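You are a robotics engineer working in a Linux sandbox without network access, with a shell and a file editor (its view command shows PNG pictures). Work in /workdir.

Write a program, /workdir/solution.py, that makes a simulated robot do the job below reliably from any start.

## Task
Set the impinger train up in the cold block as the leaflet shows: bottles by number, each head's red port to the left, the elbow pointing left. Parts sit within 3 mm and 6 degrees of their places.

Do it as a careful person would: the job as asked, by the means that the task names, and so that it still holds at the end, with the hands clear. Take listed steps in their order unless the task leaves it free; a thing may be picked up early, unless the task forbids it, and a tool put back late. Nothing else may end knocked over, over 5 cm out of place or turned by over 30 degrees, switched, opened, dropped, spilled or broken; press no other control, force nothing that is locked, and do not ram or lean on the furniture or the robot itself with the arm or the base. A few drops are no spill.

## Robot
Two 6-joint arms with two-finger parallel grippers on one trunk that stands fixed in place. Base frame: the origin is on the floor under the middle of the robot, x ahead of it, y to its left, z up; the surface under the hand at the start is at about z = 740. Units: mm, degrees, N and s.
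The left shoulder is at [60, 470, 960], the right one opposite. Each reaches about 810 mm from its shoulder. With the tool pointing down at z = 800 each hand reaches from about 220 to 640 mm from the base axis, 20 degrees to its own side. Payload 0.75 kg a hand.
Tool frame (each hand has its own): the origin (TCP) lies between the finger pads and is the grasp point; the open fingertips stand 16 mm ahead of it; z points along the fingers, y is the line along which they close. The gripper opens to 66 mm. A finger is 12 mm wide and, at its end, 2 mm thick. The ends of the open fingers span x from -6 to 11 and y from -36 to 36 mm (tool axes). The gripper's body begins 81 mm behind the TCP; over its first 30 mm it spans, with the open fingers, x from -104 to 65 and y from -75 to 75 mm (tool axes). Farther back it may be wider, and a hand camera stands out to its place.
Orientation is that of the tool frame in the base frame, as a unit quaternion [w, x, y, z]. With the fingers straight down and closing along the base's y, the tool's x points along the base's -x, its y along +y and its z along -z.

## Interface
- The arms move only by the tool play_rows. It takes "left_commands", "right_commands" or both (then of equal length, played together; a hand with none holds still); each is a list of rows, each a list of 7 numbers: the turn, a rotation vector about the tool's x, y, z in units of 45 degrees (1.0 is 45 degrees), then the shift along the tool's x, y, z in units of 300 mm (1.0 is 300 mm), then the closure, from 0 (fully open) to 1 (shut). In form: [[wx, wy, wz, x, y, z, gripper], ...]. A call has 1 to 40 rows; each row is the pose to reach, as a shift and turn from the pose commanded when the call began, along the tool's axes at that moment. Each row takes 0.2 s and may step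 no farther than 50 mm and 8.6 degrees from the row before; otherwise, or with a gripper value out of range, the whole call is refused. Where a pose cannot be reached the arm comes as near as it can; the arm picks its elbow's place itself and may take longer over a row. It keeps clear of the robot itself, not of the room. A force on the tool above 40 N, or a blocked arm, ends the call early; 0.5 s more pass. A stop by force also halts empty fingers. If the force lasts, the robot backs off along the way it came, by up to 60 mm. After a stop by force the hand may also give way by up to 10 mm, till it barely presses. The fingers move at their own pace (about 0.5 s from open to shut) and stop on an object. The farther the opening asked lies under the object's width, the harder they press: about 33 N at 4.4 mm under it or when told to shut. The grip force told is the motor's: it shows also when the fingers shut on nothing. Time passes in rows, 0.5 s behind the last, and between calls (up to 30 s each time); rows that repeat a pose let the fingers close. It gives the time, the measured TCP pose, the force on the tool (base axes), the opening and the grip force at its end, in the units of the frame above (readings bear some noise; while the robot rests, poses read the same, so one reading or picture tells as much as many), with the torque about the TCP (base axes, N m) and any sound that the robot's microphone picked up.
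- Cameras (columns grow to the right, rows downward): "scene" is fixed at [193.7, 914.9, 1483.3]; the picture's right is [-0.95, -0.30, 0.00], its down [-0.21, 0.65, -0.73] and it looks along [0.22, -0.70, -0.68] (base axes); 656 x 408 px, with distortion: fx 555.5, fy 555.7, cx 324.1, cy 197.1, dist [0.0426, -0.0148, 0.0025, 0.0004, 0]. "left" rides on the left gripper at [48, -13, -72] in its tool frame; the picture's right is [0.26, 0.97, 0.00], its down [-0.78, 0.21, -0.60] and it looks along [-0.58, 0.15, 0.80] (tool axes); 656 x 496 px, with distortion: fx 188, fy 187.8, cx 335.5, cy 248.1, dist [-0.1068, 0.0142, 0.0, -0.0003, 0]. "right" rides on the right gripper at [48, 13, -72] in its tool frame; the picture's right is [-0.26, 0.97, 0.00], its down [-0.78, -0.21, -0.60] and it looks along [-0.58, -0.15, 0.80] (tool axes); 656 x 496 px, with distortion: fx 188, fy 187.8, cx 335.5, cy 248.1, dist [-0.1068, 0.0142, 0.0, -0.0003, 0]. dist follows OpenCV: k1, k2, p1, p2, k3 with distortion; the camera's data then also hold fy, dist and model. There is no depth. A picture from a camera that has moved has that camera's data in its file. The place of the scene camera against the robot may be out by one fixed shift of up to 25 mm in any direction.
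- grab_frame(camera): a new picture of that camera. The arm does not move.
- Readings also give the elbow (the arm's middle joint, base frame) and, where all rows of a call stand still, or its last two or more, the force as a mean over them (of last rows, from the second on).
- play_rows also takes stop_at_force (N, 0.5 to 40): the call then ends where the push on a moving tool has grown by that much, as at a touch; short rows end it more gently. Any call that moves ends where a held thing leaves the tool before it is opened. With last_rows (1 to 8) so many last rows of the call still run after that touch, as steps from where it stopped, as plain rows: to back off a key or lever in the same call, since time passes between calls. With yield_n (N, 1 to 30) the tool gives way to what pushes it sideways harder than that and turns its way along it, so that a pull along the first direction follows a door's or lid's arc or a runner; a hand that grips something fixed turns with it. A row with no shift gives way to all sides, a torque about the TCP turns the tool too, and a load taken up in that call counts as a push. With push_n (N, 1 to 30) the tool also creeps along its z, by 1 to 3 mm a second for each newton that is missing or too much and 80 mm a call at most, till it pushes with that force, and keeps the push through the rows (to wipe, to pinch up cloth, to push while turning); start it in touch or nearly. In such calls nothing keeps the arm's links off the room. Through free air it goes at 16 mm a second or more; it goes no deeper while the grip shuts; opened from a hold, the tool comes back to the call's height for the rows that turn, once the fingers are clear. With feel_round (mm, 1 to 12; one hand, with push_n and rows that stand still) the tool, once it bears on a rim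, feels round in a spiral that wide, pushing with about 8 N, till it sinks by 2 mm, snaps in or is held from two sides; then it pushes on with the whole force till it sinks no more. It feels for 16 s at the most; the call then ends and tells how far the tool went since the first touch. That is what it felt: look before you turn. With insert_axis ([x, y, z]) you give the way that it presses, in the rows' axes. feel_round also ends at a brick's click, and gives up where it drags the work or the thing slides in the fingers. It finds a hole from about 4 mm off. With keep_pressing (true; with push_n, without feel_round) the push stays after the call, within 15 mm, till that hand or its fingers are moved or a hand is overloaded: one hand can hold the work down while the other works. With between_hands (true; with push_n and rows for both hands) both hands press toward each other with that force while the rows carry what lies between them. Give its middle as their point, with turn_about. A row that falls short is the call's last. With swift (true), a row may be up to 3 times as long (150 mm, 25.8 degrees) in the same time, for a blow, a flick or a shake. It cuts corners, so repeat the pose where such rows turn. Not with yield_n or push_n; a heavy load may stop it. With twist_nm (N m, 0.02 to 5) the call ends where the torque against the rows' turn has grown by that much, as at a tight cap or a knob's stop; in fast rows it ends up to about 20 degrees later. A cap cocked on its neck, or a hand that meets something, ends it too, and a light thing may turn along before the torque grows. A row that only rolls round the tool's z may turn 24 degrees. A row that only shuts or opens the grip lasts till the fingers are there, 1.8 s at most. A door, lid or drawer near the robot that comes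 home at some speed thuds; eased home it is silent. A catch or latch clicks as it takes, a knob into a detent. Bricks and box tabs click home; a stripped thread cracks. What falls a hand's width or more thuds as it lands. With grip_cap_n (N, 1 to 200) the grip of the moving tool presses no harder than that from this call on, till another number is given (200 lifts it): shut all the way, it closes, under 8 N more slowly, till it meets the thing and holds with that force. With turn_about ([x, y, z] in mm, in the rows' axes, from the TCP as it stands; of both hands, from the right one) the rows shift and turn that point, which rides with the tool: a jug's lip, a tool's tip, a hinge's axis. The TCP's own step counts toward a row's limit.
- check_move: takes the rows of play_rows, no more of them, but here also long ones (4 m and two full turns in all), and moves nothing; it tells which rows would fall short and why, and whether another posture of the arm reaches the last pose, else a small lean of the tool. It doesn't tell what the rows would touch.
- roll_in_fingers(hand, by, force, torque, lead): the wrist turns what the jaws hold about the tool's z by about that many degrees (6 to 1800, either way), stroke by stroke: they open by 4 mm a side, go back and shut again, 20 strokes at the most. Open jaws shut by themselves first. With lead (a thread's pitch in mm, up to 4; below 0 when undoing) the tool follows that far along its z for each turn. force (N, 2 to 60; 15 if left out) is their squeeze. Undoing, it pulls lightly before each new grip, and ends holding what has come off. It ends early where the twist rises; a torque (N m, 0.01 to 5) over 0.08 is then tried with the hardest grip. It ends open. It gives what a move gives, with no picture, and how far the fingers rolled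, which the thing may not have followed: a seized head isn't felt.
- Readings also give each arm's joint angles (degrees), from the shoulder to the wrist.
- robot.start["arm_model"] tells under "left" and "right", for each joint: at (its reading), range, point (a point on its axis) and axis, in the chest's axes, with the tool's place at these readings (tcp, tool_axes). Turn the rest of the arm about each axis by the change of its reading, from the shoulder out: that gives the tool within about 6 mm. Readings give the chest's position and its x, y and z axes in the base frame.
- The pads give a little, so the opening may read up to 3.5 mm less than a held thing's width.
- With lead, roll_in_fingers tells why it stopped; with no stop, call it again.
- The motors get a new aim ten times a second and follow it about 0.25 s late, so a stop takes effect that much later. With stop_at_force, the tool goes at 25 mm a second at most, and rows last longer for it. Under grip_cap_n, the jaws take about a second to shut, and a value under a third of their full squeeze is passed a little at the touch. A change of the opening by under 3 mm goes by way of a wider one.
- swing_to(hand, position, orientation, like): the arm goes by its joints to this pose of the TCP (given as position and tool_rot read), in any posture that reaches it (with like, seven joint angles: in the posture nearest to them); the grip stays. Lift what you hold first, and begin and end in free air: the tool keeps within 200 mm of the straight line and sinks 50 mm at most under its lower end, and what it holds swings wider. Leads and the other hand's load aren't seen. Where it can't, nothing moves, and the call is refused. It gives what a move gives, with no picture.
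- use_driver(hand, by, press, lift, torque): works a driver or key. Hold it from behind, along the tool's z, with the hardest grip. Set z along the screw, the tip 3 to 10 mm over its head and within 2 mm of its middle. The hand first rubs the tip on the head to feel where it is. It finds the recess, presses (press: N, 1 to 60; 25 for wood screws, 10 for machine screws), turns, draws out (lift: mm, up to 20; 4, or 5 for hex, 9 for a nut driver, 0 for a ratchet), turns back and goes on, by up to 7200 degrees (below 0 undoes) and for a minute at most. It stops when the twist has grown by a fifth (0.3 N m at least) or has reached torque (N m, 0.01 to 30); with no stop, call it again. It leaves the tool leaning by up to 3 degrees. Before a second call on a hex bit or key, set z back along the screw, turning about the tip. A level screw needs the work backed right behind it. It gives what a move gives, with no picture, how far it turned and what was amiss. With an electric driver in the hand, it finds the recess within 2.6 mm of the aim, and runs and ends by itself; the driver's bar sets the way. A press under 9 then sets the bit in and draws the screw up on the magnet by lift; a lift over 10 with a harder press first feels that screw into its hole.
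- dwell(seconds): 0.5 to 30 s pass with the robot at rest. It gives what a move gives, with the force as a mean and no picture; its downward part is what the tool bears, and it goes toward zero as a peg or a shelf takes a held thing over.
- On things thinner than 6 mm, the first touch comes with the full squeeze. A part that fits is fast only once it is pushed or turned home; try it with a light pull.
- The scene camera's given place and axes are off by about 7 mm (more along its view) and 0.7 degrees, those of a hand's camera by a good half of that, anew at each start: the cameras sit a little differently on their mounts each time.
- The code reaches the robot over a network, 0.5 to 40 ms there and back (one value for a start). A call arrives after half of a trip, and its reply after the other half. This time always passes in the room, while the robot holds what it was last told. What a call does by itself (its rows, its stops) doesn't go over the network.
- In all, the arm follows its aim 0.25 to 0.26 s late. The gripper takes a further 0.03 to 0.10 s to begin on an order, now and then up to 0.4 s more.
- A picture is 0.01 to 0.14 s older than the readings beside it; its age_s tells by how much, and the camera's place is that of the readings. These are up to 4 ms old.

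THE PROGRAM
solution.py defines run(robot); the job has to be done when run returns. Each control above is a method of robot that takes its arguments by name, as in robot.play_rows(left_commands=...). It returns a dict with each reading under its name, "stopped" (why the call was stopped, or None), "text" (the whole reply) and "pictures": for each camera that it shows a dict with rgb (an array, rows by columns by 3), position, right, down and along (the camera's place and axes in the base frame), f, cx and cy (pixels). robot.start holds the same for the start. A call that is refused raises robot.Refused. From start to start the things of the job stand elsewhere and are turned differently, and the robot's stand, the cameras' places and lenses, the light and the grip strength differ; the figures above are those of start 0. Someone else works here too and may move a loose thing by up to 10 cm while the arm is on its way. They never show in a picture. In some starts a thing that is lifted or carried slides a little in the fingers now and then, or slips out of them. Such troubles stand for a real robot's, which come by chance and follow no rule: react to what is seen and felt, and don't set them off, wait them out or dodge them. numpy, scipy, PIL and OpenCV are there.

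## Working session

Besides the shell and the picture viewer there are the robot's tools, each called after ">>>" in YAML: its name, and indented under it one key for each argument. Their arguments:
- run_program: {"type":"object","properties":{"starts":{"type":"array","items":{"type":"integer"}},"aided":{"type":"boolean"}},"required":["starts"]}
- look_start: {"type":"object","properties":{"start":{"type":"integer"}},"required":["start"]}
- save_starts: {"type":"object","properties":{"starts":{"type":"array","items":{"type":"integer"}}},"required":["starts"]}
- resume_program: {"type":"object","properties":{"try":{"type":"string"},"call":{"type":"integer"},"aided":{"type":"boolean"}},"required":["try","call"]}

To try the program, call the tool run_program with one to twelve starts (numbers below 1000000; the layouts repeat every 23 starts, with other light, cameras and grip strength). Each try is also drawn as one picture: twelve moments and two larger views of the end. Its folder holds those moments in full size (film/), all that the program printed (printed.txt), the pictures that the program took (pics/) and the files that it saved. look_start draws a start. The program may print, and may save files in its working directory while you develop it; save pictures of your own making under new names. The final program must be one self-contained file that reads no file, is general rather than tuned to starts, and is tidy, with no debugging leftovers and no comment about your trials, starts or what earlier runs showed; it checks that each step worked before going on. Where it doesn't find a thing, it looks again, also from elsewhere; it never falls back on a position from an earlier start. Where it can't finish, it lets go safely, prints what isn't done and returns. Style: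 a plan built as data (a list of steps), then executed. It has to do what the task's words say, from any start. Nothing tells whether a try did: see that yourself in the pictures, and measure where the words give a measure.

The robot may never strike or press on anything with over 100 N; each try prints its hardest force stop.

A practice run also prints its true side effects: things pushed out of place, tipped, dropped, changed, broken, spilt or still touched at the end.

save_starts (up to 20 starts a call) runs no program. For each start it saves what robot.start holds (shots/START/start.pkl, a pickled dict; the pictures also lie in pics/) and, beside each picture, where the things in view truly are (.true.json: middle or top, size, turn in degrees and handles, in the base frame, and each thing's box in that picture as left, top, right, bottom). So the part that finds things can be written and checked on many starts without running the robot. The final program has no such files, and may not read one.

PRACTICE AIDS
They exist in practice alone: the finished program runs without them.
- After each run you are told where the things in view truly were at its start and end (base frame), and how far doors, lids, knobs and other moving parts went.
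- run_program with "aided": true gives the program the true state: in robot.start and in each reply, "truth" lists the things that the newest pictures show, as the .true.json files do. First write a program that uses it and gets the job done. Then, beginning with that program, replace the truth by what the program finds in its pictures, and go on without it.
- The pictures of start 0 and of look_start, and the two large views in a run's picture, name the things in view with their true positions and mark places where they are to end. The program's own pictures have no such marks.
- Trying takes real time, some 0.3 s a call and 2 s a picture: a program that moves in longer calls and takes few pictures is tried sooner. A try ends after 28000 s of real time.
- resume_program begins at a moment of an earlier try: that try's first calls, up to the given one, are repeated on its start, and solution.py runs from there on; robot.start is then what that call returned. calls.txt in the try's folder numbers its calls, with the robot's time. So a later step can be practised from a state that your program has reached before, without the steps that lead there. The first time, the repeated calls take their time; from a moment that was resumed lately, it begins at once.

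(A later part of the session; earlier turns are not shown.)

```bash
cd /workdir && cat src/s91_planner.py
```

```text
# ---------------------------------------------------------------- planning

STAND_OFF = 65.0               # from how far back a hand comes at a thing
HANDOVER_COST = 3.0
EASY = 3.0                     # the cost up to which a pick needs no further thought
BACKDROP_X = 660.0             # beyond this stands the leaflet
HUB = (320, 330, 1100, -15, 30)
JOINT_REACH = np.array([10, 10, 8, 3, 4, 2.0])     # mm by which a degree of each joint may move the hand
STRADDLE = Hold(0 * Z, Z, 61)      # how far apart the fingertips are on a pack that lies flat
SWEEP_STEPS = 13
SIGHT_LINE = Shape([upright(-200, -45, 6, PLAIN)])


@dataclass(eq=False)
class Leg:
    """One hand's part in carrying a thing."""
    thing: Thing
    hand: str
    grasp: Grasp
    reach: np.ndarray = None       # the tool in the thing's frame before the fingers close and square it
    way_out: np.ndarray = None     # shifts that lift the thing clear, if this hand picks it up
    offer: np.ndarray = None       # the other tool's pose, if this hand takes it over
    sweep: np.ndarray = None       # the tool's poses, from where it first is, if this hand only rolls or drags the thing


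def along(stations, step):
    """Points at most step apart on the polyline through the stations."""
    return np.vstack([stations[:1]] + [np.linspace(a, b, int(norm(b - a) / step) + 2)[1:]
                                       for a, b in zip(stations, stations[1:])])


def alike(poses, other):
    """Whether tool poses are near another one."""
    gap = inverse(other) @ poses
    return (norm(gap[..., :3, 3], axis=-1) < 12) & (np.trace(gap, axis1=-2, axis2=-1) > 2 + 2 * np.cos(25 * RAD))


def some_best(costs, count):
    """Indices of low costs, a little shuffled so that they are not all alike."""
    order = np.argsort(costs + np.random.default_rng(0).exponential(1.0, len(costs)))[:count]
    return order[np.isfinite(costs[order])]


def lies_flat(thing):
    return thing.kind is ICE_PACK and not thing.holder and abs(thing.pose[2, 1]) > 0.9


def stood(pose):
    """The pose in which a leaning pack comes to stand on a long edge."""
    middle = moved(pose, ICE_PACK.shape.middle)
    return shift(*middle[:2], TABLE) @ spin(2, twist_in(pose, UPRIGHT)) @ (UPRIGHT if pose[2, 2] > 0 else PACK_OVER)


def dragging(middle, drag):
    """The motions of a thing that is dragged by (x, y) and turned about its middle by so many degrees."""
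    x, y, turns = np.linspace(0 * Z, drag, SWEEP_STEPS).T
    return shifts(middle + np.c_[x, y, 0 * x]) @ spin(2, turns) @ shift(*-middle)


def rolling(flat, turn, lean, along_edge, drag):
    """How a pack that lies flat, too wide for the fingers, is dragged or, with no drag, rolled upright.

    One fingertip bears on its top and one against its side. Returns the tool's poses, the hand
    turned and leaning as told, and the pack's motions.
    """
    _, half_thickness, width = ICE_PACK.shape.high
    tip, angles = np.array([width + 2.5, along_edge, 7]), np.linspace(0, 0 if any(drag) else 90, SWEEP_STEPS)
    slope = np.degrees(np.arcsin((2 * half_thickness - tip[2]) / STRADDLE.width))
    hand = spin(1, slope) @ shift(-STRADDLE.width / 2, 0, 6 * abs(np.sin(lean * RAD))) @ spin(0, lean)
    hand = hand @ POINTING_DOWN @ spin(2, turn) @ shift(-PAD_X, 0, -15.5)
    edge = flat @ shift(-width / 2, 0, -half_thickness)
    edges = dragging(flat[:3, 3], drag) @ edge @ shifts(np.outer(-angles / 15, X))
    tools = edges @ shifts(moved(spin(1, -angles), tip[None])[:, 0]) @ spin(1, -np.minimum(angles, 68)) @ hand
    return tools, edges @ spin(1, -angles) @ inverse(edge)


class Routes:
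    """The ways of one thing from one hand to its seat, through up to two handovers.

    Costs are rough at first; those on the cheapest way are checked one by one till it is all checked.
    """

    def __init__(self, picks, to_seat, check_pick, pick_cost):
        legs, costs, finish = zip(*picks)
        costs, finish = np.array(costs, float), np.array(finish)
        chosen = np.union1d(some_best(costs + finish, 60), some_best(costs, 160))
        self.thing, self.hand, self.to_seat, self.check_pick = legs[0].thing, legs[0].hand, to_seat, check_pick
        self.picks, self.bare = [legs[i] for i in chosen], costs[chosen]
        self.grasps, self.finish = [[leg.grasp for leg in self.picks]], [finish[chosen]]
        self.links, self.checked = [self.bare[None] + pick_cost], {}
        self._choose()

    def _choose(self):
        """Finds the cheapest way by the costs as they stand; one handover more counts as a hope."""
        reach, origins, ways = np.zeros(1), [], []
        for links, finish in zip(self.links, self.finish):
            total = reach[:, None] + links
            reach = total.min(0)
            origins.append(total.argmin(0))
            way = [(reach + finish).argmin()]
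            for origin in origins[::-1]:
                way.insert(0, origin[way[0]])
            ways.append(((reach + finish).min(), way))
        if len(self.links) < 3:
            later = min(self.to_seat[self._hand(k)].min() + HANDOVER_COST * (k + 1 - len(self.links))
                        for k in range(len(self.links), 3))
            ways.append((reach.min() + later + 1, None))
        self.cost, self.way = min(ways, key=lambda w: w[0])

    def _hand(self, stage):
        return OTHER[self.hand] if stage % 2 else self.hand

    def _add_handover(self):
        stage, grasps = len(self.links), grasps_of(self.thing.kind)
        finish = self.to_seat[self._hand(stage)]
        chosen = np.union1d(some_best(finish, 250), some_best(0 * grasps.flaws, 250 if stage == 1 else 0))
        takers = [grasps.all[i] for i in chosen]
        facing = angle_between(np.array([g.pose[:3, 2] for g in self.grasps[-1]])[:, None], grasps.poses[chosen, :3, 2])
        cramp = tightness(rough_gaps(self.grasps[-1], takers) - 3, 5) + grasps.risks[chosen]
        self.links.append(np.where(facing > 45, HANDOVER_COST + 1.5 + cramp + np.abs(facing - 120) / 100, np.inf))
        self.grasps.append(takers)
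        self.finish.append(finish[chosen])

    def check(self, check_handover):
        """Returns the cheapest way's legs if all of it is checked; else checks one more piece of it."""
        legs = []
        if self.way is None:
            self._add_handover()
        for stage, (i, j) in enumerate(zip(self.way, self.way[1:])) if self.way else ():
            if (stage, i, j) not in self.checked:
                leg = self.picks[j] if stage == 0 else Leg(self.thing, self._hand(stage), self.grasps[stage][j], self.grasps[stage][j].pose)
                cost = check_handover(legs[-1], leg) if stage else self.bare[j] + self.check_pick(leg)
                if stage and cost > self.links[stage][i, j]:
                    self.links[stage][i] += 0.1
                    self.links[stage][:, j] += 0.1
                self.links[stage][i, j], self.checked[stage, i, j] = cost, leg
                break
            legs.append(self.checked[stage, i, j])
        if self.way and len(legs) == len(self.way) - 1:
            return legs
        self._choose()
        return None


class Planner:
    """Chooses grasps, handovers and paths by reach, room and view."""

    def __init__(self, arms, belief):
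        self.arms, self.belief = arms, belief
        self.failures = []         # (hand, tool pose) at which something went wrong
        self.gone, self.added = (), []

    @contextlib.contextmanager
    def supposing(self, gone, added=()):
        """Plans as if some things were gone and some more bodies stood there."""
        before = self.gone, self.added
        self.gone, self.added = (*self.gone, *gone), [*self.added, *added]
        yield
        self.gone, self.added = before

    @contextlib.contextmanager
    def trying(self, hand, tool):
        """Notes a tool pose as one to avoid if what is done there goes wrong."""
        try:
            yield
        except Trouble:
            self.failures.append((hand, tool))
            raise

    def _ill_luck(self, hand, tools):
        return sum(2.0 * alike(tools, tool) for failed, tool in self.failures if failed == hand)

    def room(self, without=(), arm=None):
        """The resting things but for some; also an arm and what it holds, if one is named."""
        things = [t for t in self.belief.things if t not in (*without, *self.gone) and t.holder in (None, arm)]
        bodies = [(t.kind.shape, self.belief.place(t)) for t in things]
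        return Room(bodies + self.added + (self.arms.bodies(arm) if arm else []))

    def _costs(self, hand, tools, widths, room, lift):
        """The costs of gripping or letting go at tool poses, and by how much to open there."""
        postures = self.belief.posture(hand, tools)
        costs = strain(postures) + 0.8 * (tools[:, 2, 0] + 0.3) ** 2 + 0.5 * (tools[:, 2, 2] + 1)
        for poses in (tools @ shift(z=-STAND_OFF), shift(z=lift) @ tools):
            costs += 0.5 * strain(self.belief.posture(hand, poses)) + self._ill_luck(hand, poses)
        costs[(over_table(PALM[hand], tools) < 0) | (over_table(finger_bulk(20), tools) < -5)] = np.inf
        costs += self._ill_luck(hand, tools)
        spares = np.full(len(tools), WIDE)
        for width in set(widths):
            some = np.flatnonzero((widths == width) & np.isfinite(costs))
            fingers, rest = room.arm_gaps(hand, postures[some], tools[some], width + WIDE)
            cramp = tightness(fingers, 3)
            tight = np.flatnonzero((fingers < 4) & (fingers > -8) & (rest > -4))
            narrow = 0.8 + tightness(room.finger_gaps(tools[some[tight]], width + NARROW), 3)
            spares[some[tight[narrow < cramp[tight]]]] = NARROW
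            cramp[tight] = np.minimum(cramp[tight], narrow)
            costs[some] += cramp + tightness(rest, 7)
        return costs, spares

    def _release_costs(self, hand, kind, seat, release, poses, widths, room):
        """The costs of letting go of a thing at one of its releases, with the tool at poses in the seat's frame."""
        drop, lean = release
        tools = seat @ shift(z=drop) @ spin(0, lean) @ poses
        costs, spares = self._costs(hand, tools, widths, room, kind.way_in[0][1] - drop)
        return costs + drop / 9 + abs(lean) / 7, spares

    def placing(self, hand, grasp, kind, seat, room):
        """The cheapest way to let go of a thing in this grasp: its cost, the release, the turn and the opening."""
        poses, options = spin(2, kind.turns) @ grasp.pose, []
        for release in kind.releases:
            costs, spares = self._release_costs(hand, kind, seat, release, poses, np.full(len(poses), grasp.hold.width), room)
            i = costs.argmin()
            options.append((costs[i] + grasp.hold.flaw, release, kind.turns[i], min(grasp.hold.width + spares[i], OPENING)))
        return min(options)

    def _seat_costs(self, hand, kind, seat, room):
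        """The same cost for every grasp on the grid."""
        grasps = grasps_of(kind)
        costs = [self._release_costs(hand, kind, seat, release, grasps.poses, grasps.widths, room)[0] for release in kind.releases]
        return (np.min(costs, 0) + grasps.flaws)[grasps.twins].min(0)

    def resting_place(self, leg):
        """A free spot on the table for what a hand holds: the tool's pose there and the opening."""
        shape, room, grasp = leg.thing.kind.shape, self.room(), leg.grasp
        spots = np.array([(x, y * SIDE[leg.hand], TABLE) for x in range(330, 600, 40) for y in range(40, 580, 40)])
        free = KDTree(room.points[COARSE][:, :2]).query(spots[:, :2])[0]
        crowding = 8 * np.exp((shape.size - free) / 30) + ((norm((spots - SHOULDER[leg.hand])[:, :2], axis=1) - 410) / 90) ** 2
        rests = [rest for rest in leg.thing.kind.rests if leg.thing.kind is not HEAD or abs(rest[2, 2]) < 0.5]
        turned = (spin(2, np.arange(0, 360, 20))[:, None] @ np.array(rests) @ shift(*-shape.middle)).reshape(-1, 4, 4)
        turned = shifts(np.outer(2 - over_table(shape, turned), Z)) @ shift(z=-TABLE) @ turned
        tools = turned @ grasp.pose
        low = np.minimum(over_table(PALM[leg.hand], tools) - 8, over_table(finger_bulk(round(grasp.opening)), tools)) + TABLE
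        drops = np.tile(np.maximum(-low, 0), 12)
        some = np.argsort(crowding)[:12]
        tools = shifts(np.outer(drops, Z)) @ (shifts(spots[some])[:, None] @ tools).reshape(-1, 4, 4)
        costs, spares = self._costs(leg.hand, tools, np.full(len(tools), grasp.hold.width), room, 60)
        best = np.argmin(costs + drops / 3 + np.repeat(crowding[some], len(turned)))
        if not np.isfinite(costs[best]):
            raise Trouble(f"found no spot for the {leg.thing.kind.name}")
        return tools[best], min(grasp.hold.width + spares[best], OPENING)

    def _ways_out(self, thing, room):
        """Ways to lift a thing clear of its neighbours, with their costs, the best first."""
        pose, shape = thing.pose, thing.kind.shape
        if pose[2, 2] > 0.95 and pose[2, 3] > TABLE + 40:
            return [(0, np.array([x * pose[:3, 0] + z * Z for x, z in thing.kind.way_in[::-1]]))]
        rated = []
        for reach, heading in [(0, 0), *itertools.product((20, 45, 80), range(0, 360, 30))]:
            aside = reach * spin(2, heading)[:3, 0]
            if aside[0] > 1 and moved(pose, shape.middle)[0] + aside[0] + shape.size > BACKDROP_X:
                continue
            low = np.array([0 * Z, 5 * Z, aside + 5 * Z]) if reach else np.zeros((1, 3))
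            rising = aside + np.outer(np.arange(13, 150, 7), Z)
            first, gaps = (room.gap(shape, shifts(points) @ pose) for points in (along(low, 7), rising))
            top = max([6, *np.flatnonzero(gaps[:-1] < 12) + 1])
            cost = max(0, min(first[0], 1) - min(first.min(), gaps.min()) - 1)
            cost += 0.5 * tightness(gaps.min() + max(0, 8 - first[0]), 3) + (reach + rising[top, 2]) / 150
            rated.append((cost, np.vstack([low[1:], rising[top]])))
            if not reach and cost < 1.0:
                break
        return sorted(rated, key=lambda r: r[0])[:6]

    def _pick_up(self, leg, ways, room):
        """Checks the way in to a grasp and gives the leg its way out. Returns what they cost."""
        hand, thing, hold = leg.hand, leg.thing, leg.grasp.hold
        tool = thing.pose @ leg.reach
        before, after = room.gap(thing.kind.shape, np.array([thing.pose, tool @ inverse(leg.grasp.pose)]))
        if after < min(before - 1.5, 2):
            return np.inf

        def cost_of(tools, opening):
            postures = self.belief.posture(hand, tools)
            if joint_room(postures).min() < 0:
                return np.inf
            gaps = np.minimum(*room.arm_gaps(hand, postures, tools, opening))
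            return max(0, min(gaps[0], 4) - gaps.min() - 0.5) if gaps.min() > -5 else np.inf

        costs = [cost + cost_of(shifts(along(np.vstack([0 * Z, way]), 15)) @ tool, hold.width) for cost, way in ways]
        leg.way_out = ways[int(np.argmin(costs))][1]
        return min(costs) + cost_of(tool @ shifts(np.outer(np.linspace(0, -STAND_OFF, 6), Z)), leg.grasp.opening)

    def picks(self, thing, hand, room):
        """The ways on the grid of grasps for a hand to grip a resting thing: legs, costs, and places on the grid."""
        grasps = grasps_of(thing.kind)
        costs, spares = self._costs(hand, thing.pose @ grasps.poses, grasps.widths, room, 55)
        costs += grasps.risks
        return [(Leg(thing, hand, Grasp(grasps.poses[i], grasps.all[i].hold, spares[i]), grasps.poses[i]), costs[i], i)
                for i in np.flatnonzero(np.isfinite(costs))]

    def odd_picks(self, thing, hand, room):
        """Legs and costs off the grid, for a thing that is hard to get at; the fingers may close askew on it."""
        grasps, rng, found = grasps_of(thing.kind), np.random.default_rng(0), []
        itself = Room([(thing.kind.shape, np.eye(4))])
        loose = over_table(thing.kind.shape, thing.pose[None])[0] < 5 and (thing.kind is ICE_PACK or thing.pose[2, 2] < 0.5)
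        kin = [list(group) for _, group in itertools.groupby(grasps.all, lambda grasp: grasp.hold)]
        parents = [(grasp.hold, grasp.pose) for group in kin for grasp in group * (20000 // len(kin) // len(group))]
        for spread in (15, 8, 5, 3, 2):
            holds, poses = zip(*parents)
            reaches, squared, costs = askew(holds, np.array(poses), spread, rng, thing.pose[2, :3] * loose)
            costs += strain(self.belief.posture(hand, thing.pose @ reaches))
            some = np.flatnonzero(np.isfinite(costs) & (over_table(PALM[hand], thing.pose @ reaches) > 0))
            tools = thing.pose @ reaches[some]
            gaps = np.min([room.rough_palm_gaps(shift(z=up) @ tools @ shift(z=-back))
                           for back, up in ((0, 0), (30, 0), (STAND_OFF, 0), (0, 25))], 0)
            costs[some] += np.maximum(2 - gaps, 0) / 2
            some, roomiest = some[gaps > -4], some[np.argsort(3 * costs[some] - gaps)[:60]]
            some = some[some_best(costs[some], 500)]
            skews = angle_between(reaches[some, :3, 1], squared[some, :3, 1])
            widths = np.minimum([holds[i].width for i in some] + 6 * np.round(skews / 8), OPENING - NARROW)
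            prices, spares = self._costs(hand, thing.pose @ reaches[some], widths, room, 55)
            for k in np.argsort(prices + costs[some])[:60]:
                i = some[k]
                grasp = Grasp(squared[i], holds[i], widths[k] + spares[k] - holds[i].width)
                if np.isfinite(prices[k]) and clear_of(itself, grasp, reaches[i]):
                    found.append((Leg(thing, hand, grasp, reaches[i]), prices[k] + costs[i] + 0.5 + holds[i].risk))
            found = sorted(found, key=lambda f: f[1])[:40]
            parents = [(leg.grasp.hold, leg.reach) for leg, _ in found[:20]] * 15 or [(holds[i], reaches[i]) for i in roomiest] * 80
            if not parents:
                break
        return found

    def _sweep_cost(self, hand, thing, tools, motions, room, bound):
        """What it costs to sweep a thing along; it is worked out in full only if it stays under the bound."""
        passed = np.vstack([tools[[0, -1]] @ shift(z=-STAND_OFF), tools[::2]])
        postures = self.belief.posture(hand, passed)
        cost = strain(postures).max() + self._ill_luck(hand, tools[0])
        if cost >= bound or np.abs(np.diff(postures[2:], axis=0)).max() > 45:
            return np.inf
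        gaps = room.gap(thing.kind.shape, motions[::2] @ thing.pose, COARSE)
        cost += tightness(gaps.min() + max(0, 8 - gaps[0]), 5)
        if cost >= bound:
            return np.inf
        fingers, rest = room.arm_gaps(hand, postures, passed, OPENING)
        return cost + tightness(fingers.min(), 3) + tightness(rest.min(), 7)

    def _sweep(self, thing, drag, room, bound):
        """The cost and the leg of the best way to drag or roll a flat pack, if it costs less than the bound."""
        middle, heading = moved(thing.pose, thing.kind.shape.middle), np.degrees(np.arctan2(*thing.pose[1::-1, 2]))
        best = bound, None
        for along_edge, lean, hand, side, turn in itertools.product((0, -20, 20), (0, -15, 15, -30, 30), HANDS, (0, 180), (90, 270)):
            tools, motions = rolling(shift(*middle) @ spin(2, heading + side), turn, lean, along_edge, drag)
            x, inverted = moved(motions[-1], middle)[0], (motions[-1] @ thing.pose)[2, 2] < -0.5
            cost = (abs(along_edge) + abs(lean)) / 60 + max(330 - x, x - 620, 0) / 15 + 5 * inverted
            cost += self._sweep_cost(hand, thing, tools, motions, room, best[0] - cost) if cost < best[0] else 0
            if cost < best[0]:
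                reach = inverse(thing.pose) @ tools[0]
                best = cost, Leg(thing, hand, Grasp(reach, STRADDLE), reach, sweep=inverse(tools[0]) @ tools)
        return best

    def _standing_up(self, thing):
        """The cost and the first leg of the best way to stand up a flat pack: it may be dragged into the open first."""
        room, middle = self.room([thing]), moved(thing.pose, thing.kind.shape.middle)
        cost, leg = self._sweep(thing, 0 * Z, room, 25)
        drags = [0 * Z] + [far * spin(2, way)[:3, 0] for far in (60, 130) for way in range(0, 360, 45)]
        for drag in [drag + turn * Z for drag in drags for turn in (0, -45, 45)][1:]:
            toll, there = 3 + norm(drag) / 70, Thing(thing.kind, dragging(middle, drag)[-1] @ thing.pose)
            if toll < cost and room.gap(thing.kind.shape, there.pose[None], COARSE)[0] > 10:
                rolled, roll = self._sweep(there, 0 * Z, room, cost - toll)
                dragged, first = self._sweep(thing, drag, room, cost - toll - rolled) if roll else (0, None)
                cost, leg = (toll + rolled + dragged, first) if first else (cost, leg)
        return (cost + 3 * HANDOVER_COST, [leg]) if leg else (np.inf, [])

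    def _handover(self, giver, leg, room):
        """Checks that a leg's hand can take a thing over, and gives the leg its offer. Returns what that costs."""
        given, taken = giver.grasp, leg.grasp
        other = Room([(finger_bulk(round(given.hold.width + spare)), given.pose) for spare in (0, WIDE)]
                     + [(PALM[giver.hand], given.pose)])
        fingers = min(other.gap(finger_bulk(round(taken.hold.width + spare)), taken.pose @ shifts(np.outer((0, -15), Z))).min()
                      for spare in (0, WIDE))
        palm = other.gap(PALM[leg.hand], taken.pose[None], COARSE)[0]
        if min(fingers, palm) < 2:
            return np.inf
        cost, leg.offer = self._offer(giver, taken, room)
        return HANDOVER_COST + cost + tightness(fingers, 4) + tightness(palm, 9) + taken.hold.risk

    def _offer(self, leg, grasp, room):
        """The best pose in which to hold a thing out for the other hand's grasp, and its cost.

        Low places, well in from the table's edge, are preferred.
        """
        giver, taker, shape = leg.hand, OTHER[leg.hand], leg.thing.kind.shape
        parts = OFFERS[giver] @ inverse(leg.grasp.pose)
        tools = {giver: OFFERS[giver], taker: parts @ grasp.pose}
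        postures = {hand: self.belief.posture(hand, tools[hand]) for hand in HANDS}
        x, _, z = moved(parts, shape.middle[None])[:, 0].T
        costs = np.maximum(420 - x, 0) / 60 + np.maximum(z - 900, 0) / 150
        for hand in HANDS:
            costs += strain(postures[hand]) + np.nan_to_num(np.abs(postures[hand][:, [3, 5]]).sum(1)) / 500
            back = tools[hand] @ shift(z=-STAND_OFF)
            costs += 0.5 * strain(self.belief.posture(hand, back)) + self._ill_luck(hand, back) + self._ill_luck(hand, tools[hand])
            costs += 0.5 * np.maximum(tools[hand][:, 2, 2] + 0.2, 0) + np.maximum(tools[hand][:, 1, 2] * SIDE[hand], 0)
        some = np.flatnonzero(np.isfinite(costs))
        for hand, back in itertools.product(HANDS, (0, STAND_OFF)):
            poses = tools[hand][some] @ shift(z=-back)
            some = some[np.minimum(room.rough_palm_gaps(poses), over_table(PALM[hand], poses)) > FAR]
        for i in some[np.argsort(costs[some])[:12]]:
            elbows = {hand: link_frames(hand, postures[hand][i])[2] for hand in HANDS}
            gaps = [room.gap(shape, parts[i:i + 1], COARSE)]
            for hand in HANDS:
                gaps += room.arm_gaps(hand, postures[hand][i:i + 1], tools[hand][i:i + 1], OPENING)
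                other = Room([(FOREARM, elbows[OTHER[hand]])])
                gaps += [other.gap(PALM[hand], tools[hand][i:i + 1], COARSE), other.gap(FOREARM, elbows[hand][None], COARSE)]
            if np.min(gaps) >= FAR:
                return costs[i], tools[giver][i]
        return np.inf, None

    def route(self, things, seat, held=None):
        """The cost and the legs of the cheapest way for one of the things, or for that of the held leg.

        It leads to the seat; with no seat it ends once the thing is lifted, and for a flat pack once that stands.
        The cost is infinite if there is none.
        """
        if all(map(lies_flat, things)):
            return min(map(self._standing_up, things), key=lambda way: way[0])
        kind, grasps = things[0].kind, grasps_of(things[0].kind)
        room, routes = self.room(things if len(things) == 1 else ()), []
        to_seat = {hand: 0 * grasps.flaws if seat is None else self._seat_costs(hand, kind, seat, room) for hand in HANDS}

        def finish(leg):
            return 0 if seat is None else self.placing(leg.hand, leg.grasp, kind, seat, room)[0]

        if held:
            routes.append(Routes([(held, 0, finish(held))], to_seat, lambda leg: 0, 0))
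        for thing in () if held else things:
            around = self.room([thing])
            ways = self._ways_out(thing, around)
            check = functools.partial(self._pick_up, ways=ways, room=around)
            picks = {hand: [(leg, cost, to_seat[hand][i]) for leg, cost, i in self.picks(thing, hand, around)] for hand in HANDS}
            if min([cost for hand in HANDS for _, cost, _ in picks[hand]], default=np.inf) > EASY:
                for hand in HANDS:
                    picks[hand] += [(leg, cost, finish(leg)) for leg, cost in self.odd_picks(thing, hand, around)]
            routes += [Routes(picks[hand], to_seat, check, ways[0][0] + 0.2) for hand in HANDS if picks[hand]]
        for _ in range(300 if routes else 0):
            best = min(routes, key=lambda r: r.cost)
            if not np.isfinite(best.cost):
                break
            legs = best.check(functools.partial(self._handover, room=room))
            if legs:
                return best.cost, legs
        return np.inf, []

    def path(self, hand, goal):
        """Postures that take an arm and its load to a posture, clear of the things and the other arm."""
        start, room = self.belief.reading[hand], self.room(arm=OTHER[hand])
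        load = [t for t in self.belief.things if t.holder == hand]
        lifted, hub = np.array([0, -1, 0, 0, 0, 0]), self.belief.posture(hand, own_side(hand, *HUB))
        options = [[goal]] + [[start + a * lifted, goal + b * lifted, goal]
                              for a, b in ((6, 6), (0, 12), (12, 0), (13, 13), (6, 22), (22, 6), (22, 22), (32, 32))]
        options += [[start + a * lifted, hub, goal + a * lifted, goal] for a in (0, 10, 25)]
        asides = self.belief.posture(hand, shifts(50 * spin(2, np.arange(0, 360, 45))[:, :3, 0]) @ self.belief.tool(hand))
        options += [[q, q + 15 * lifted, goal + 15 * lifted, goal] for q in asides[joint_room(asides) > 0]]
        best = None
        for option in options:
            postures = along(np.array([start] + option) * JOINT_REACH, 25) / JOINT_REACH
            tools = self.belief.tool(hand, postures)
            gaps = [*room.arm_gaps(hand, postures, tools, self.arms.width[hand])]
            gaps += [np.minimum(room.gap(t.kind.shape, tools @ t.pose, COARSE), over_table(t.kind.shape, tools @ t.pose))
                     for t in load]
            gaps = np.min(gaps, 0)
            ends = [gaps[k] - 2 + 0.25 * norm(tools[:, :3, 3] - tools[k, :3, 3], axis=1) for k in (0, -1)]
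            lack = (np.minimum(22, np.minimum(*ends)) - gaps).max()
            if best is None or lack < best[0]:
                best = lack, gaps.min(), option
            if lack <= 0:
                break
        if best[0] > 8 and best[1] < 3:
            raise Trouble(f"found no clear path for the {hand} arm")
        return best[2]

    def viewpoints(self, point, count, hands, holder):
        """(hand, posture) from which the cameras see a point closely, from directions well apart."""
        looks = np.array([spin(2, heading) @ spin(1, -pitch) @ POINTING_DOWN @ spin(2, roll)
                          for heading in range(0, 360, 30) for pitch in (10, 25, 40) + (65, 90) * bool(holder) for roll in range(0, 360, 60)])
        room, options = self.room(arm=holder), []
        for hand, distance in itertools.product(hands, (200, 260)):
            tools = shift(*point) @ looks @ shift(-58, 13 * SIDE[hand], 72 - distance)
            postures = self.belief.posture(hand, tools)
            costs = strain(postures) + distance / 100 + np.nan_to_num(np.abs(postures[:, [3, 5]]).sum(1)) / 300
            options += [(costs[i], hand, postures[i], tools[i]) for i in np.flatnonzero(np.isfinite(costs))]
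        chosen, sights = [], []
        while options and len(chosen) < count:
            crowding = [sum(3 * np.exp(-angle_between(tool[:3, 2], s) / 20) for s in sights) for *_, tool in options]
            _, hand, q, tool = options.pop(int(np.argmin([o[0] + c for o, c in zip(options, crowding)])))
            hidden = room.gap(SIGHT_LINE, shift(*(point - tool[:3, 3])) @ tool[None], COARSE)[0] < 0
            if not hidden and np.min(room.arm_gaps(hand, q[None], tool[None], OPENING)) > 20:
                chosen.append((hand, q))
                sights.append(tool[:3, 2])
        return sorted(chosen, key=lambda c: c[0])
```

```bash
cd /workdir && cat src/s4_models.py src/s6_arms.py
```

```text
# ---------------------------------------------------------------- the parts and the hands

X, Y, Z = np.eye(3)
WELLS = [((i - 1.5) * 70, -22.0) for i in range(4)]
SLOTS = [(-70.0, 34.0), (70.0, 34.0)]
BLOCK_FLOOR, BLOCK_TOP = 10.0, 47.0
BOTTLE_HEIGHT, CAP_HEIGHT, PORT_X, STEM_LENGTH = 100.0, 14.0, 12.0, 82.0
RACK_TOP, BAND = 93.0, (59.8, 81.8)
HOVER = 6.0
UPRIGHT, ON_SIDE = np.eye(4), spin(0, 90)
LOW = (6, 13, 21, 30, 40, 50, 62)


@dataclass(eq=False)
class Hold:
    """A spot to pinch: a round one across its axis from any side, a flat one along its axis."""
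    point: tuple
    axis: np.ndarray
    width: float
    depth: float = 6.0         # tool z at which the point comes to lie
    round: bool = True
    flaw: float = 0.0          # how much worse it is than the best spot for setting the part in
    risk: float = 0.0          # and for merely carrying it


@dataclass(eq=False)
class Kind:
    name: str
    shape: Shape
    keys: tuple                # the colours by which it is sought
    heights: tuple             # at which they are sought above the table
    count: int = 1
    rests: tuple = (UPRIGHT,)
    holds: tuple = ()
    turns: tuple = (0,)        # turns about z that leave it the same
    way_in: tuple = ()         # stations (x, z) above its seat; it engages HOVER below the last
    releases: tuple = ((0, 0),)    # heights above its seat, and leans, from which it may be left to slide home
    sockets: tuple = (0,)      # the x of those by which it sits on ports


def bottle(name, colour):
    shape = Shape([upright(0, BOTTLE_HEIGHT, 21.17, GLASS), upright(*BAND, 21.2, colour)])
    holds = [Hold((0, 0, z), Z, 42, 3, flaw=flaw) for z, flaw in ((86, 0), (68, 0.3), (42, 9))]
    return Kind(name, shape, (colour,), (25, 40, 55, 65, 75), 1, (UPRIGHT, ON_SIDE), holds, range(0, 360, 15), [(0, 62), (0, 43)])


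def bevelled(half, bevel):
    boxes = [box(*[(-h, h) for h in np.array(half) - bevel * (1 - axis)], GREY)[0] for axis in (X, Y, Z)]
    return np.vstack(boxes) + half[2] * Z


def socket(x, colour):
    return upright(0, 18.8, 7.7, colour, x)


BLOCK = Kind("cold block", Shape(
    [rod((*well, 5), (*well, BLOCK_TOP), 24.8, WHITE, "tube") for well in WELLS],
    [box((-150, 150), (-60, 60), (3.8, 9.3), BLUE), box((-150, 150), (-60, 13.5), (3.8, 44.7), BLUE),
     box((-145, 145), (-60.8, -59), (9, 42), PLAIN)]
    + [box((x - 55.5, x + 55.5), (y - 15.4, y + 15.4), (5, 45.4), BLUE) for x, y in SLOTS], 4.0), (BLUE,), (40,))
RACK = Kind("rack", Shape(hulls=[
    box((-148, 148), (-30, 30), (RACK_TOP - 1, RACK_TOP - 0.5), PALE),
    box((-148, 148), (-30, 30), (RACK_TOP - 5, RACK_TOP - 1), GREY), box((-148, 148), (-30, 30), (0, 6), PLAIN)]
    + [box((143 * s, 148 * s), (-30, 30), (0, RACK_TOP - 1), GREY) for s in (-1, 1)], spacing=5.0),
    (), (RACK_TOP,))
PEGS = [(x, y) for x in (-70, 0, 70) for y in (-23, 23)] + [(140 * s, y * s) for s in (-1, 1) for y in (0, 20)]
BOARD = Kind("peg board", Shape(
    [upright(8, 21, 4, PLAIN, *peg) for peg in PEGS],
    [box((-165, 165), (-45, 45), (7.5, 8), PALE), box((-165, 165), (-45, 45), (0, 7.5), GREY)], 5.0), (), (8,))
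BOTTLES = [bottle(f"bottle {i + 1}", colour) for i, colour in enumerate((RED, YELLOW, GREEN, PURPLE))]
ICE_PACK = Kind(
    "ice pack", Shape(hulls=[(bevelled((50, 9.9, 37.5), 1.7), CYAN)], spacing=3.0), (CYAN,), (12, 38, 50), 2,
    (UPRIGHT, ON_SIDE, spin(1, 90)),
    [Hold((x, 0, z), Y, 20, 2, False, abs(x) / 40 + 9 * (z < 50)) for x in (-34, -17, 0, 17, 34) for z in (35, 58)]
    + [Hold((x, 0, 63), Y, 20, 8, False, 2) for x in (-40, 40)],
    (0, 180), [(0, 62), (0, 41.5)], ((0, 0), (23, 0), (23, 7), (23, -7)))
PACK_OVER = shift(z=ICE_PACK.shape.high[2]) @ spin(0, 180)
HEAD = Kind(
    "head", Shape([upright(0, CAP_HEIGHT, 21.8, WHITE), upright(-10.2, 0, 17.3, WHITE),
                   upright(-STEM_LENGTH + 1, -10, 2.9, WHITE, -9.2)]
                  + [upright(CAP_HEIGHT, CAP_HEIGHT + height, radius, colour, x) for height, radius in ((11, 4.05), (12, 3.1))
                     for x, colour in ((-PORT_X, RED), (PORT_X, BLUE))], spacing=1.5),
    (RED, BLUE), LOW + (RACK_TOP + 20, 130), 4,
    (UPRIGHT, *(spin(1, 82) @ spin(2, np.arange(0, 360, 30))), *(spin(1, 135) @ spin(2, np.arange(0, 360, 45)))),
    [Hold((0, 0, 10), Z, 44, 10), Hold((0, 0, 22), X, 32.2, 10, False, 3.5)]
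    + [Hold((x, 0, 23), Z, 8.2, 10.5, flaw=3.5, risk=0.5) for x in (-PORT_X, PORT_X)]
    + [Hold((-9.2, 0, z), Z, 6, 9, flaw=9, risk=risk) for z, risk in ((-26, 1), (-45, 1), (-60, 2), (-72, 3))]
    + [Hold((0, y, 2), Z, 24, 11, False, 99, 4) for y in (-12, 12)],
    way_in=[(5, 100), (5, 86), (2, 34), (0, 16)])
BRIDGE = Kind(
    "bridge", Shape([socket(x, YELLOW) for x in (-23, 23)] + pipe(
        [(23, 0, 18.8)] + arc(12.1, 30.7, 10.9, 0, 90) + arc(-12.1, 30.7, 10.9, 90, 180) + [(-23, 0, 18.8)],
        5.75, YELLOW), spacing=1.5), (YELLOW,), LOW, 3, (UPRIGHT, ON_SIDE),
    [Hold((0, 0, 41.6), X, 11.5)] + [Hold((x, 0, 41.6), Y, 11.5, 8, False, 0.5) for x in (-9, 9)]
    + [Hold((x, 0, 36), Y, 11.5, 8, False, 2) for x in (-21, 21)]
    + [Hold((x, 0, 11), Z, 15.3, 9, flaw=2.5) for x in (-23, 23)],
    (0, 180), [(0, 36), (0, 18)], sockets=(-23, 23))
ELBOW = Kind(
    "elbow", Shape([socket(0, RED), rod((-5.5, 0, 31.8), (-11.7, 0, 31.8), 5.25, RED),
                    rod((-6.4, 0, 31.8), (-26.4, 0, 31.8), 3.35, RED)]
                   + pipe([(0, 0, 18.8)] + arc(-6.4, 25.4, 6.4, 0, 90), 5.25, RED), spacing=1.5),
    (RED,), LOW, 1, (UPRIGHT, ON_SIDE, spin(0, -90)),
    [Hold((0, 0, 12), Z, 15.3, 9), Hold((-2.5, 0, 30), Y, 10.5, 9, False, 0.2),
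     Hold((-20, 0, 31.8), X, 6.7, 9, flaw=3)],
    way_in=[(0, 36), (0, 18)])
DRYER = Kind(
    "drying tube", Shape([upright(0, 22.1, 8, BLUE), upright(22.1, 61.8, 10.9, ORANGE),
                          upright(61.8, 66.5, 11.3, BLUE), upright(66.5, 79.2, 3.45, BLUE)], spacing=1.5),
    (ORANGE,), LOW, 1, (UPRIGHT, ON_SIDE),
    [Hold((0, 0, 33), Z, 22, 6), Hold((0, 0, 54), Z, 22, 6, flaw=0.2), Hold((0, 0, 11), Z, 16, 9, flaw=1),
     Hold((0, 0, 63), Z, 22.5, 9, flaw=0.5), Hold((0, 0, 75), Z, 6.9, 10, flaw=3, risk=6)],
    range(0, 360, 15), [(0, 36), (0, 18)])
PARTS = BOTTLES + [ICE_PACK, DRYER, ELBOW, BRIDGE, HEAD]

OPENING = 66.0
PAD_X = 3.0


def wedge(sections, side, opening, colour):
    """A piece of one finger from cross-sections (z, xs, ys), with y counted from the pad."""
    return np.array([(x, side * (y + opening / 2), z) for z, xs, ys in sections for x in xs for y in ys]), colour


@functools.lru_cache(maxsize=8)
def finger_looks(opening):
    """The fingers as their own camera sees them."""
    tip = (13.9, (-0.9, 9.0), (-0.4, 1.1)), (-16, (-10.5, 15.1), (2.1, 14.5))
    shank = (-12, (-10, 15), (1.3, 14)), (-40, (-19, 21), (3, 30)), (-66, (-24, 26), (3, 34))
    return Shape(hulls=[wedge(piece, side, opening, colour) for side in (-1, 1)
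                        for piece, colour in ((tip, BLACK), (shank, PLAIN))], spacing=1.5)


@functools.lru_cache(maxsize=None)
def finger_bulk(opening):
    """The room that the fingers take up at a whole number of mm of opening."""
    finger = (15.5, (-2.5, 8.5), (0, 2)), (-48, (-23, 25), (0, 28)), (-78, (-24, 26), (0, 28))
    return Shape(hulls=[wedge(finger, side, opening, PLAIN) for side in (-1, 1)])


# The gripper's rail, camera, motor and wrist, a little larger than they are.
PALM = {hand: Shape(hulls=[box(*extent, PLAIN) for extent in (
    ((-26, 26), (-79, 79), (-104, -75)), ((20, 69), (-13 * side - 17, -13 * side + 17), (-98, -66)),
    ((-127, -20), (-34, 34), (-135, -80)), ((-49, 30), (-39, 39), (-235, -100)))]) for hand, side in SIDE.items()}
FOREARM = Shape([upright(-30, 300, 42, PLAIN)])


# ---------------------------------------------------------------- driving the arms

# A joint comes to rest SAG beyond its command, give or take FRICTION against the way it came.
SAG = np.array([0, 1.25, 0.65, 0, 0, 0])
FRICTION = np.array([0.25, 0.85, 0.5, 0.1, 0.12, 0.25])
STIFFNESS = np.array([14, 45, 45, 12, 17, 5.0])        # N mm per square degree
NUDGE = np.array([2, 2, 2, 6, 6, 6.0])                  # how readily each joint takes part in a small correction
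WRIST = np.arange(6) > 2


class Arms:
    """Commands in joint space, turned into rows; every reply goes into the belief."""

    def __init__(self, robot, belief):
        self.robot, self.belief = robot, belief
        self.command = dict.fromkeys(HANDS)
        self.closure = dict.fromkeys(HANDS, 0.0)
        self.width = {}
        self._note(robot.start)
        self.picture_shift = {
            hand: robot.start["pictures"][hand]["position"] - (self._read(robot.start, hand) @ CAMERA_MOUNT[hand])[:3, 3]
            for hand in HANDS}

    @staticmethod
    def _read(reply, hand):
        pose = shift(*reply[f"{hand}_position"])
        pose[:3, :3] = Rotation.from_quat(np.roll(reply[f"{hand}_tool_rot"], -1)).as_matrix()
        return pose

    def _note(self, reply):
        for hand in HANDS:
            self._note_pose(hand, self._read(reply, hand))
            self.width[hand] = reply[f"{hand}_width"]

    def _note_pose(self, hand, pose):
        q = posture(hand, pose)
        if not np.isnan(q).any():
            self.belief.arm_moved(hand, q)

    def bodies(self, hand):
        """The fingers, the palm and the forearm as (shape, pose)."""
        tool, elbow = self.belief.tool(hand), self.belief.forearm(hand)
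        return [(finger_bulk(max(0, round(self.width[hand]))), tool), (PALM[hand], tool), (FOREARM, elbow)]

    def picture(self, hand):
        picture = self.robot.grab_frame(camera=hand)["pictures"][hand]
        pose = shift(*(picture["position"] - self.picture_shift[hand]))
        pose[:3, :3] = Rotation.from_matrix(np.c_[picture["right"], picture["down"], picture["along"]]).as_matrix()
        self._note_pose(hand, pose @ inverse(CAMERA_MOUNT[hand]))
        return picture

    def swing(self, hand, q):
        """Goes to a command by the joints, so that the command is exactly known from then on."""
        pose = tool_pose(hand, q)
        orientation = np.roll(Rotation.from_matrix(pose[:3, :3]).as_quat(), 1)
        try:
            self._note(self.robot.swing_to(hand=hand, position=pose[:3, 3].tolist(), orientation=orientation.tolist(),
                                           like=np.insert(q, 2, 0).tolist()))
        except self.robot.Refused as refusal:
            raise Trouble(f"the {hand} arm can't swing: {refusal}")
        self.command[hand] = q

    def _commanded(self, hand):
        """The arm's command; if a stop has left it unknown, the arm gets a new one where it stands."""
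        if self.command[hand] is None:
            q = self.belief.reading[hand] - SAG
            with contextlib.suppress(Trouble):
                self.swing(hand, q)
            return q
        return self.command[hand]

    def _send(self, hand, rows, **options):
        self.command[hand] = None
        try:
            reply = self.robot.play_rows(**{f"{hand}_commands": rows}, **options)
        except self.robot.Refused as refusal:
            raise Trouble(f"the {hand} arm's move was refused: {refusal}")
        self._note(reply)
        self.closure[hand] = rows[-1][6]
        if reply["stopped"]:
            self.command[OTHER[hand]] = None
        return reply

    def play(self, hand, commands, step=40.0, rest=0, closures=()):
        """Goes through joint commands, at most step mm a row, and stays for rest rows."""
        path, known = [self._commanded(hand)], self.command[hand] is not None
        for q in commands:
            poses = tool_pose(hand, np.linspace(path[-1], q, 9))
            gaps = np.array([twist_of(t) for t in inverse(poses[:-1]) @ poses[1:]])
            count = int(8.2 * max(norm(gaps[:, :3], axis=1).max() / step, norm(gaps[:, 3:], axis=1).max() / 8)) + 1
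            path += list(np.linspace(path[-1], q, count + 1)[1:])
        closures = [self.closure[hand]] * (len(path) - 1) + list(closures)
        closures += closures[-1:] * rest
        path += path[-1:] * (len(closures) + 1 - len(path))
        for first in range(0, len(closures), 40):
            poses = tool_pose(hand, np.array(path[first:first + 41]))
            twists = [twist_of(t) for t in inverse(poses[0]) @ poses[1:]]
            rows = [[*(t[3:] / 45).tolist(), *(t[:3] / 300).tolist(), float(c)] for t, c in zip(twists, closures[first:])]
            reply = self._send(hand, rows)
            if reply["stopped"] or "out of reach" in reply["text"]:
                raise Trouble(f"the {hand} arm stopped: {reply['stopped'] or 'out of reach'}")
            self.command[hand] = path[first + len(rows)] if known else None

    def travel(self, hand, postures, step=40.0, rest=2):
        """Goes through postures in free air, easing off at each."""
        commands, last = [], self.belief.reading[hand]
        for q in postures:
            commands += [q - SAG + FRICTION * np.tanh((q - last) / 2)] * 2
            last = q
        self.play(hand, commands, step, rest)

    def line(self, hand, pose, step=10.0):
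        """Takes the tool straight to a pose."""
        self._commanded(hand)
        start = self.belief.tool(hand)
        twist = twist_of(inverse(start) @ pose)
        count = int(norm(twist[:3]) / step) + 1
        qs = self.belief.posture(hand, np.array([start @ pose_of(twist * k / count) for k in range(1, count + 1)]))
        if joint_room(qs).min() < -2:
            raise Trouble(f"the {hand} arm can't go straight there")
        lead = FRICTION * np.tanh(np.diff(np.vstack([self.belief.reading[hand], qs]), axis=0) * count / 0.3)
        self.play(hand, qs - SAG + lead, rest=1)

    def _slope(self, hand, focus):
        return self.belief.jacobian(hand, moved(self.belief.tool(hand), focus))

    def miss(self, hand, pose, focus):
        """Shift of the focus (a point in the tool's frame) and turn that are still lacking."""
        tool = self.belief.tool(hand)
        return np.r_[moved(pose, focus) - moved(tool, focus), twist_of(pose @ inverse(tool))[3:]]

    def trim(self, hand, pose, focus, mm, degrees, tries, sway=0.5):
        """Nudges the joints till the focus is within mm (across, in height) of where the pose has it.

        The height counts along the way that the shoulder sinks. The wrist does it alone where it can,
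        and a fading sway frees it from its friction. Later tries ask for less. Returns how far it is off across.
        """
        weights = np.diag(1 / np.repeat([*mm, degrees], (2, 1, 3)))
        weights[:2, 2] = self.sinking(hand, focus)[0][:2] / mm[0]
        for left in range(tries, -1, -1):
            miss = weights @ self.miss(hand, pose, focus)
            if not left or max(norm(miss[:2]), abs(miss[2]), norm(miss[3:])) < 1 + 0.13 * max(0, tries - left - 2):
                return norm(miss[:2]) * mm[0]
            slope = weights @ self._slope(hand, focus)
            for joints in (WRIST, WRIST | (np.arange(6) == 1), np.ones(6)):
                change = np.linalg.solve((slope * joints).T @ (slope * joints) + np.diag(NUDGE ** -2), miss @ slope * joints)
                if np.abs(miss - slope @ change).max() < 0.8:
                    break
            aim = self.belief.reading[hand] - SAG + change + FRICTION * np.tanh(change / 0.15) * ~WRIST
            fading = np.outer((1, -0.8, 0.6, -0.45, 0.3, 0), sway * np.sign(change) * WRIST * (np.abs(change) > 0.1))
            self.play(hand, aim + fading, rest=1)

    def sinking(self, hand, focus):
        """How a point in the tool's frame goes, per mm of height lost, when the shoulder alone lowers it."""
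        way = self._slope(hand, focus)[:3, 1]
        return way / -way[2], 1 / -way[2]

    def sink(self, hand, focus, depth):
        """Lowers the tool by the shoulder alone, so that the other joints stay as they were trimmed."""
        turn = np.outer(np.linspace(0, depth * self.sinking(hand, focus)[1], 4) + FRICTION[1], np.arange(6) == 1)
        self.play(hand, self.belief.reading[hand] - SAG + turn, rest=1)

    def press(self, hand, force, focus):
        """Pushes down with about that force at a point in the tool's frame, then takes the strain out of the arm."""
        push = -force * self._slope(hand, focus)[2] / STIFFNESS
        self.play(hand, [self.belief.reading[hand] - SAG + push + FRICTION * np.tanh(push / 0.2)], step=8, rest=2)
        self.play(hand, [self.belief.reading[hand] - SAG])

    def bear_along(self, hand, poses, forces):
        """Takes the tool through poses while it pushes down with about those forces; it makes up for lagging as it goes."""
        lag, last = np.zeros(3), self.belief.reading[hand]
        for pose, force in zip(poses, forces):
            q = self.belief.posture(hand, shift(*lag) @ pose)
            if not joint_room(q) > -2:
                raise Trouble(f"the {hand} arm can't follow")
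            push = -force * jacobian(hand, q, pose[:3, 3])[2] / STIFFNESS
            self.play(hand, [q - SAG + push + FRICTION * np.tanh((q + push - last) / 0.25)], step=8)
            lag[:2] += 0.5 * self.miss(hand, pose, np.zeros(3))[:2]
            last = q + push

    def roll(self, hand, turn):
        """Turns what the fingers hold about the vertical, by the last joint alone."""
        change = turn / self._slope(hand, np.zeros(3))[5, 5]
        command = np.r_[self._commanded(hand)[:5], self.belief.reading[hand][5] + change + FRICTION[5] * np.sign(change)]
        self.play(hand, [command], rest=3)

    def feel(self, hand, force, radius):
        """Lets the hand push down and feel round for a hole."""
        down = -tool_pose(hand, self.belief.reading[hand])[2, :3]
        self._send(hand, [[0.0] * 6 + [self.closure[hand]]] * 5, push_n=force, feel_round=radius, insert_axis=down.tolist())

    def open_to(self, hand, opening):
        closure = float(np.clip(1 - opening / OPENING, 0, 1))
        if abs(closure - self.closure[hand]) > 0.01:
            self.play(hand, [], closures=[closure] * 3)

    def shut(self, hand, width):
        """Closes gently on something that wide, then squeezes."""
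        self.play(hand, [], closures=[*np.linspace(self.closure[hand], 1 - max(width - 3, 0) / OPENING, 5)[1:], 1, 1, 1])


def tool_at(x, y, z, heading, pitch, roll=0):
    """A tool pose: fingers down, pitched outward toward the heading, rolled about themselves."""
    return shift(x, y, z) @ spin(2, heading) @ spin(1, -pitch) @ POINTING_DOWN @ spin(2, roll)


def own_side(hand, x, y, z, heading, pitch, roll=0):
    """A tool pose given for the left hand, mirrored for the right one."""
    side = SIDE[hand]
    return tool_at(x, side * y, z, side * heading, pitch, side * roll)


PARKED, SHOWING = (290, 540, 1080, 0, 10), (400, 60, 1030, -60, 40)
SURVEY = ((330, 60, 990, -45, 20, -30), (480, 90, 980, -35, 30, 25), (290, 270, 980, -20, 8), (520, 290, 975, -10, 15, -50),
          (540, 480, 975, 0, 10, 30), (310, 500, 980, -10, 8, 10))
```

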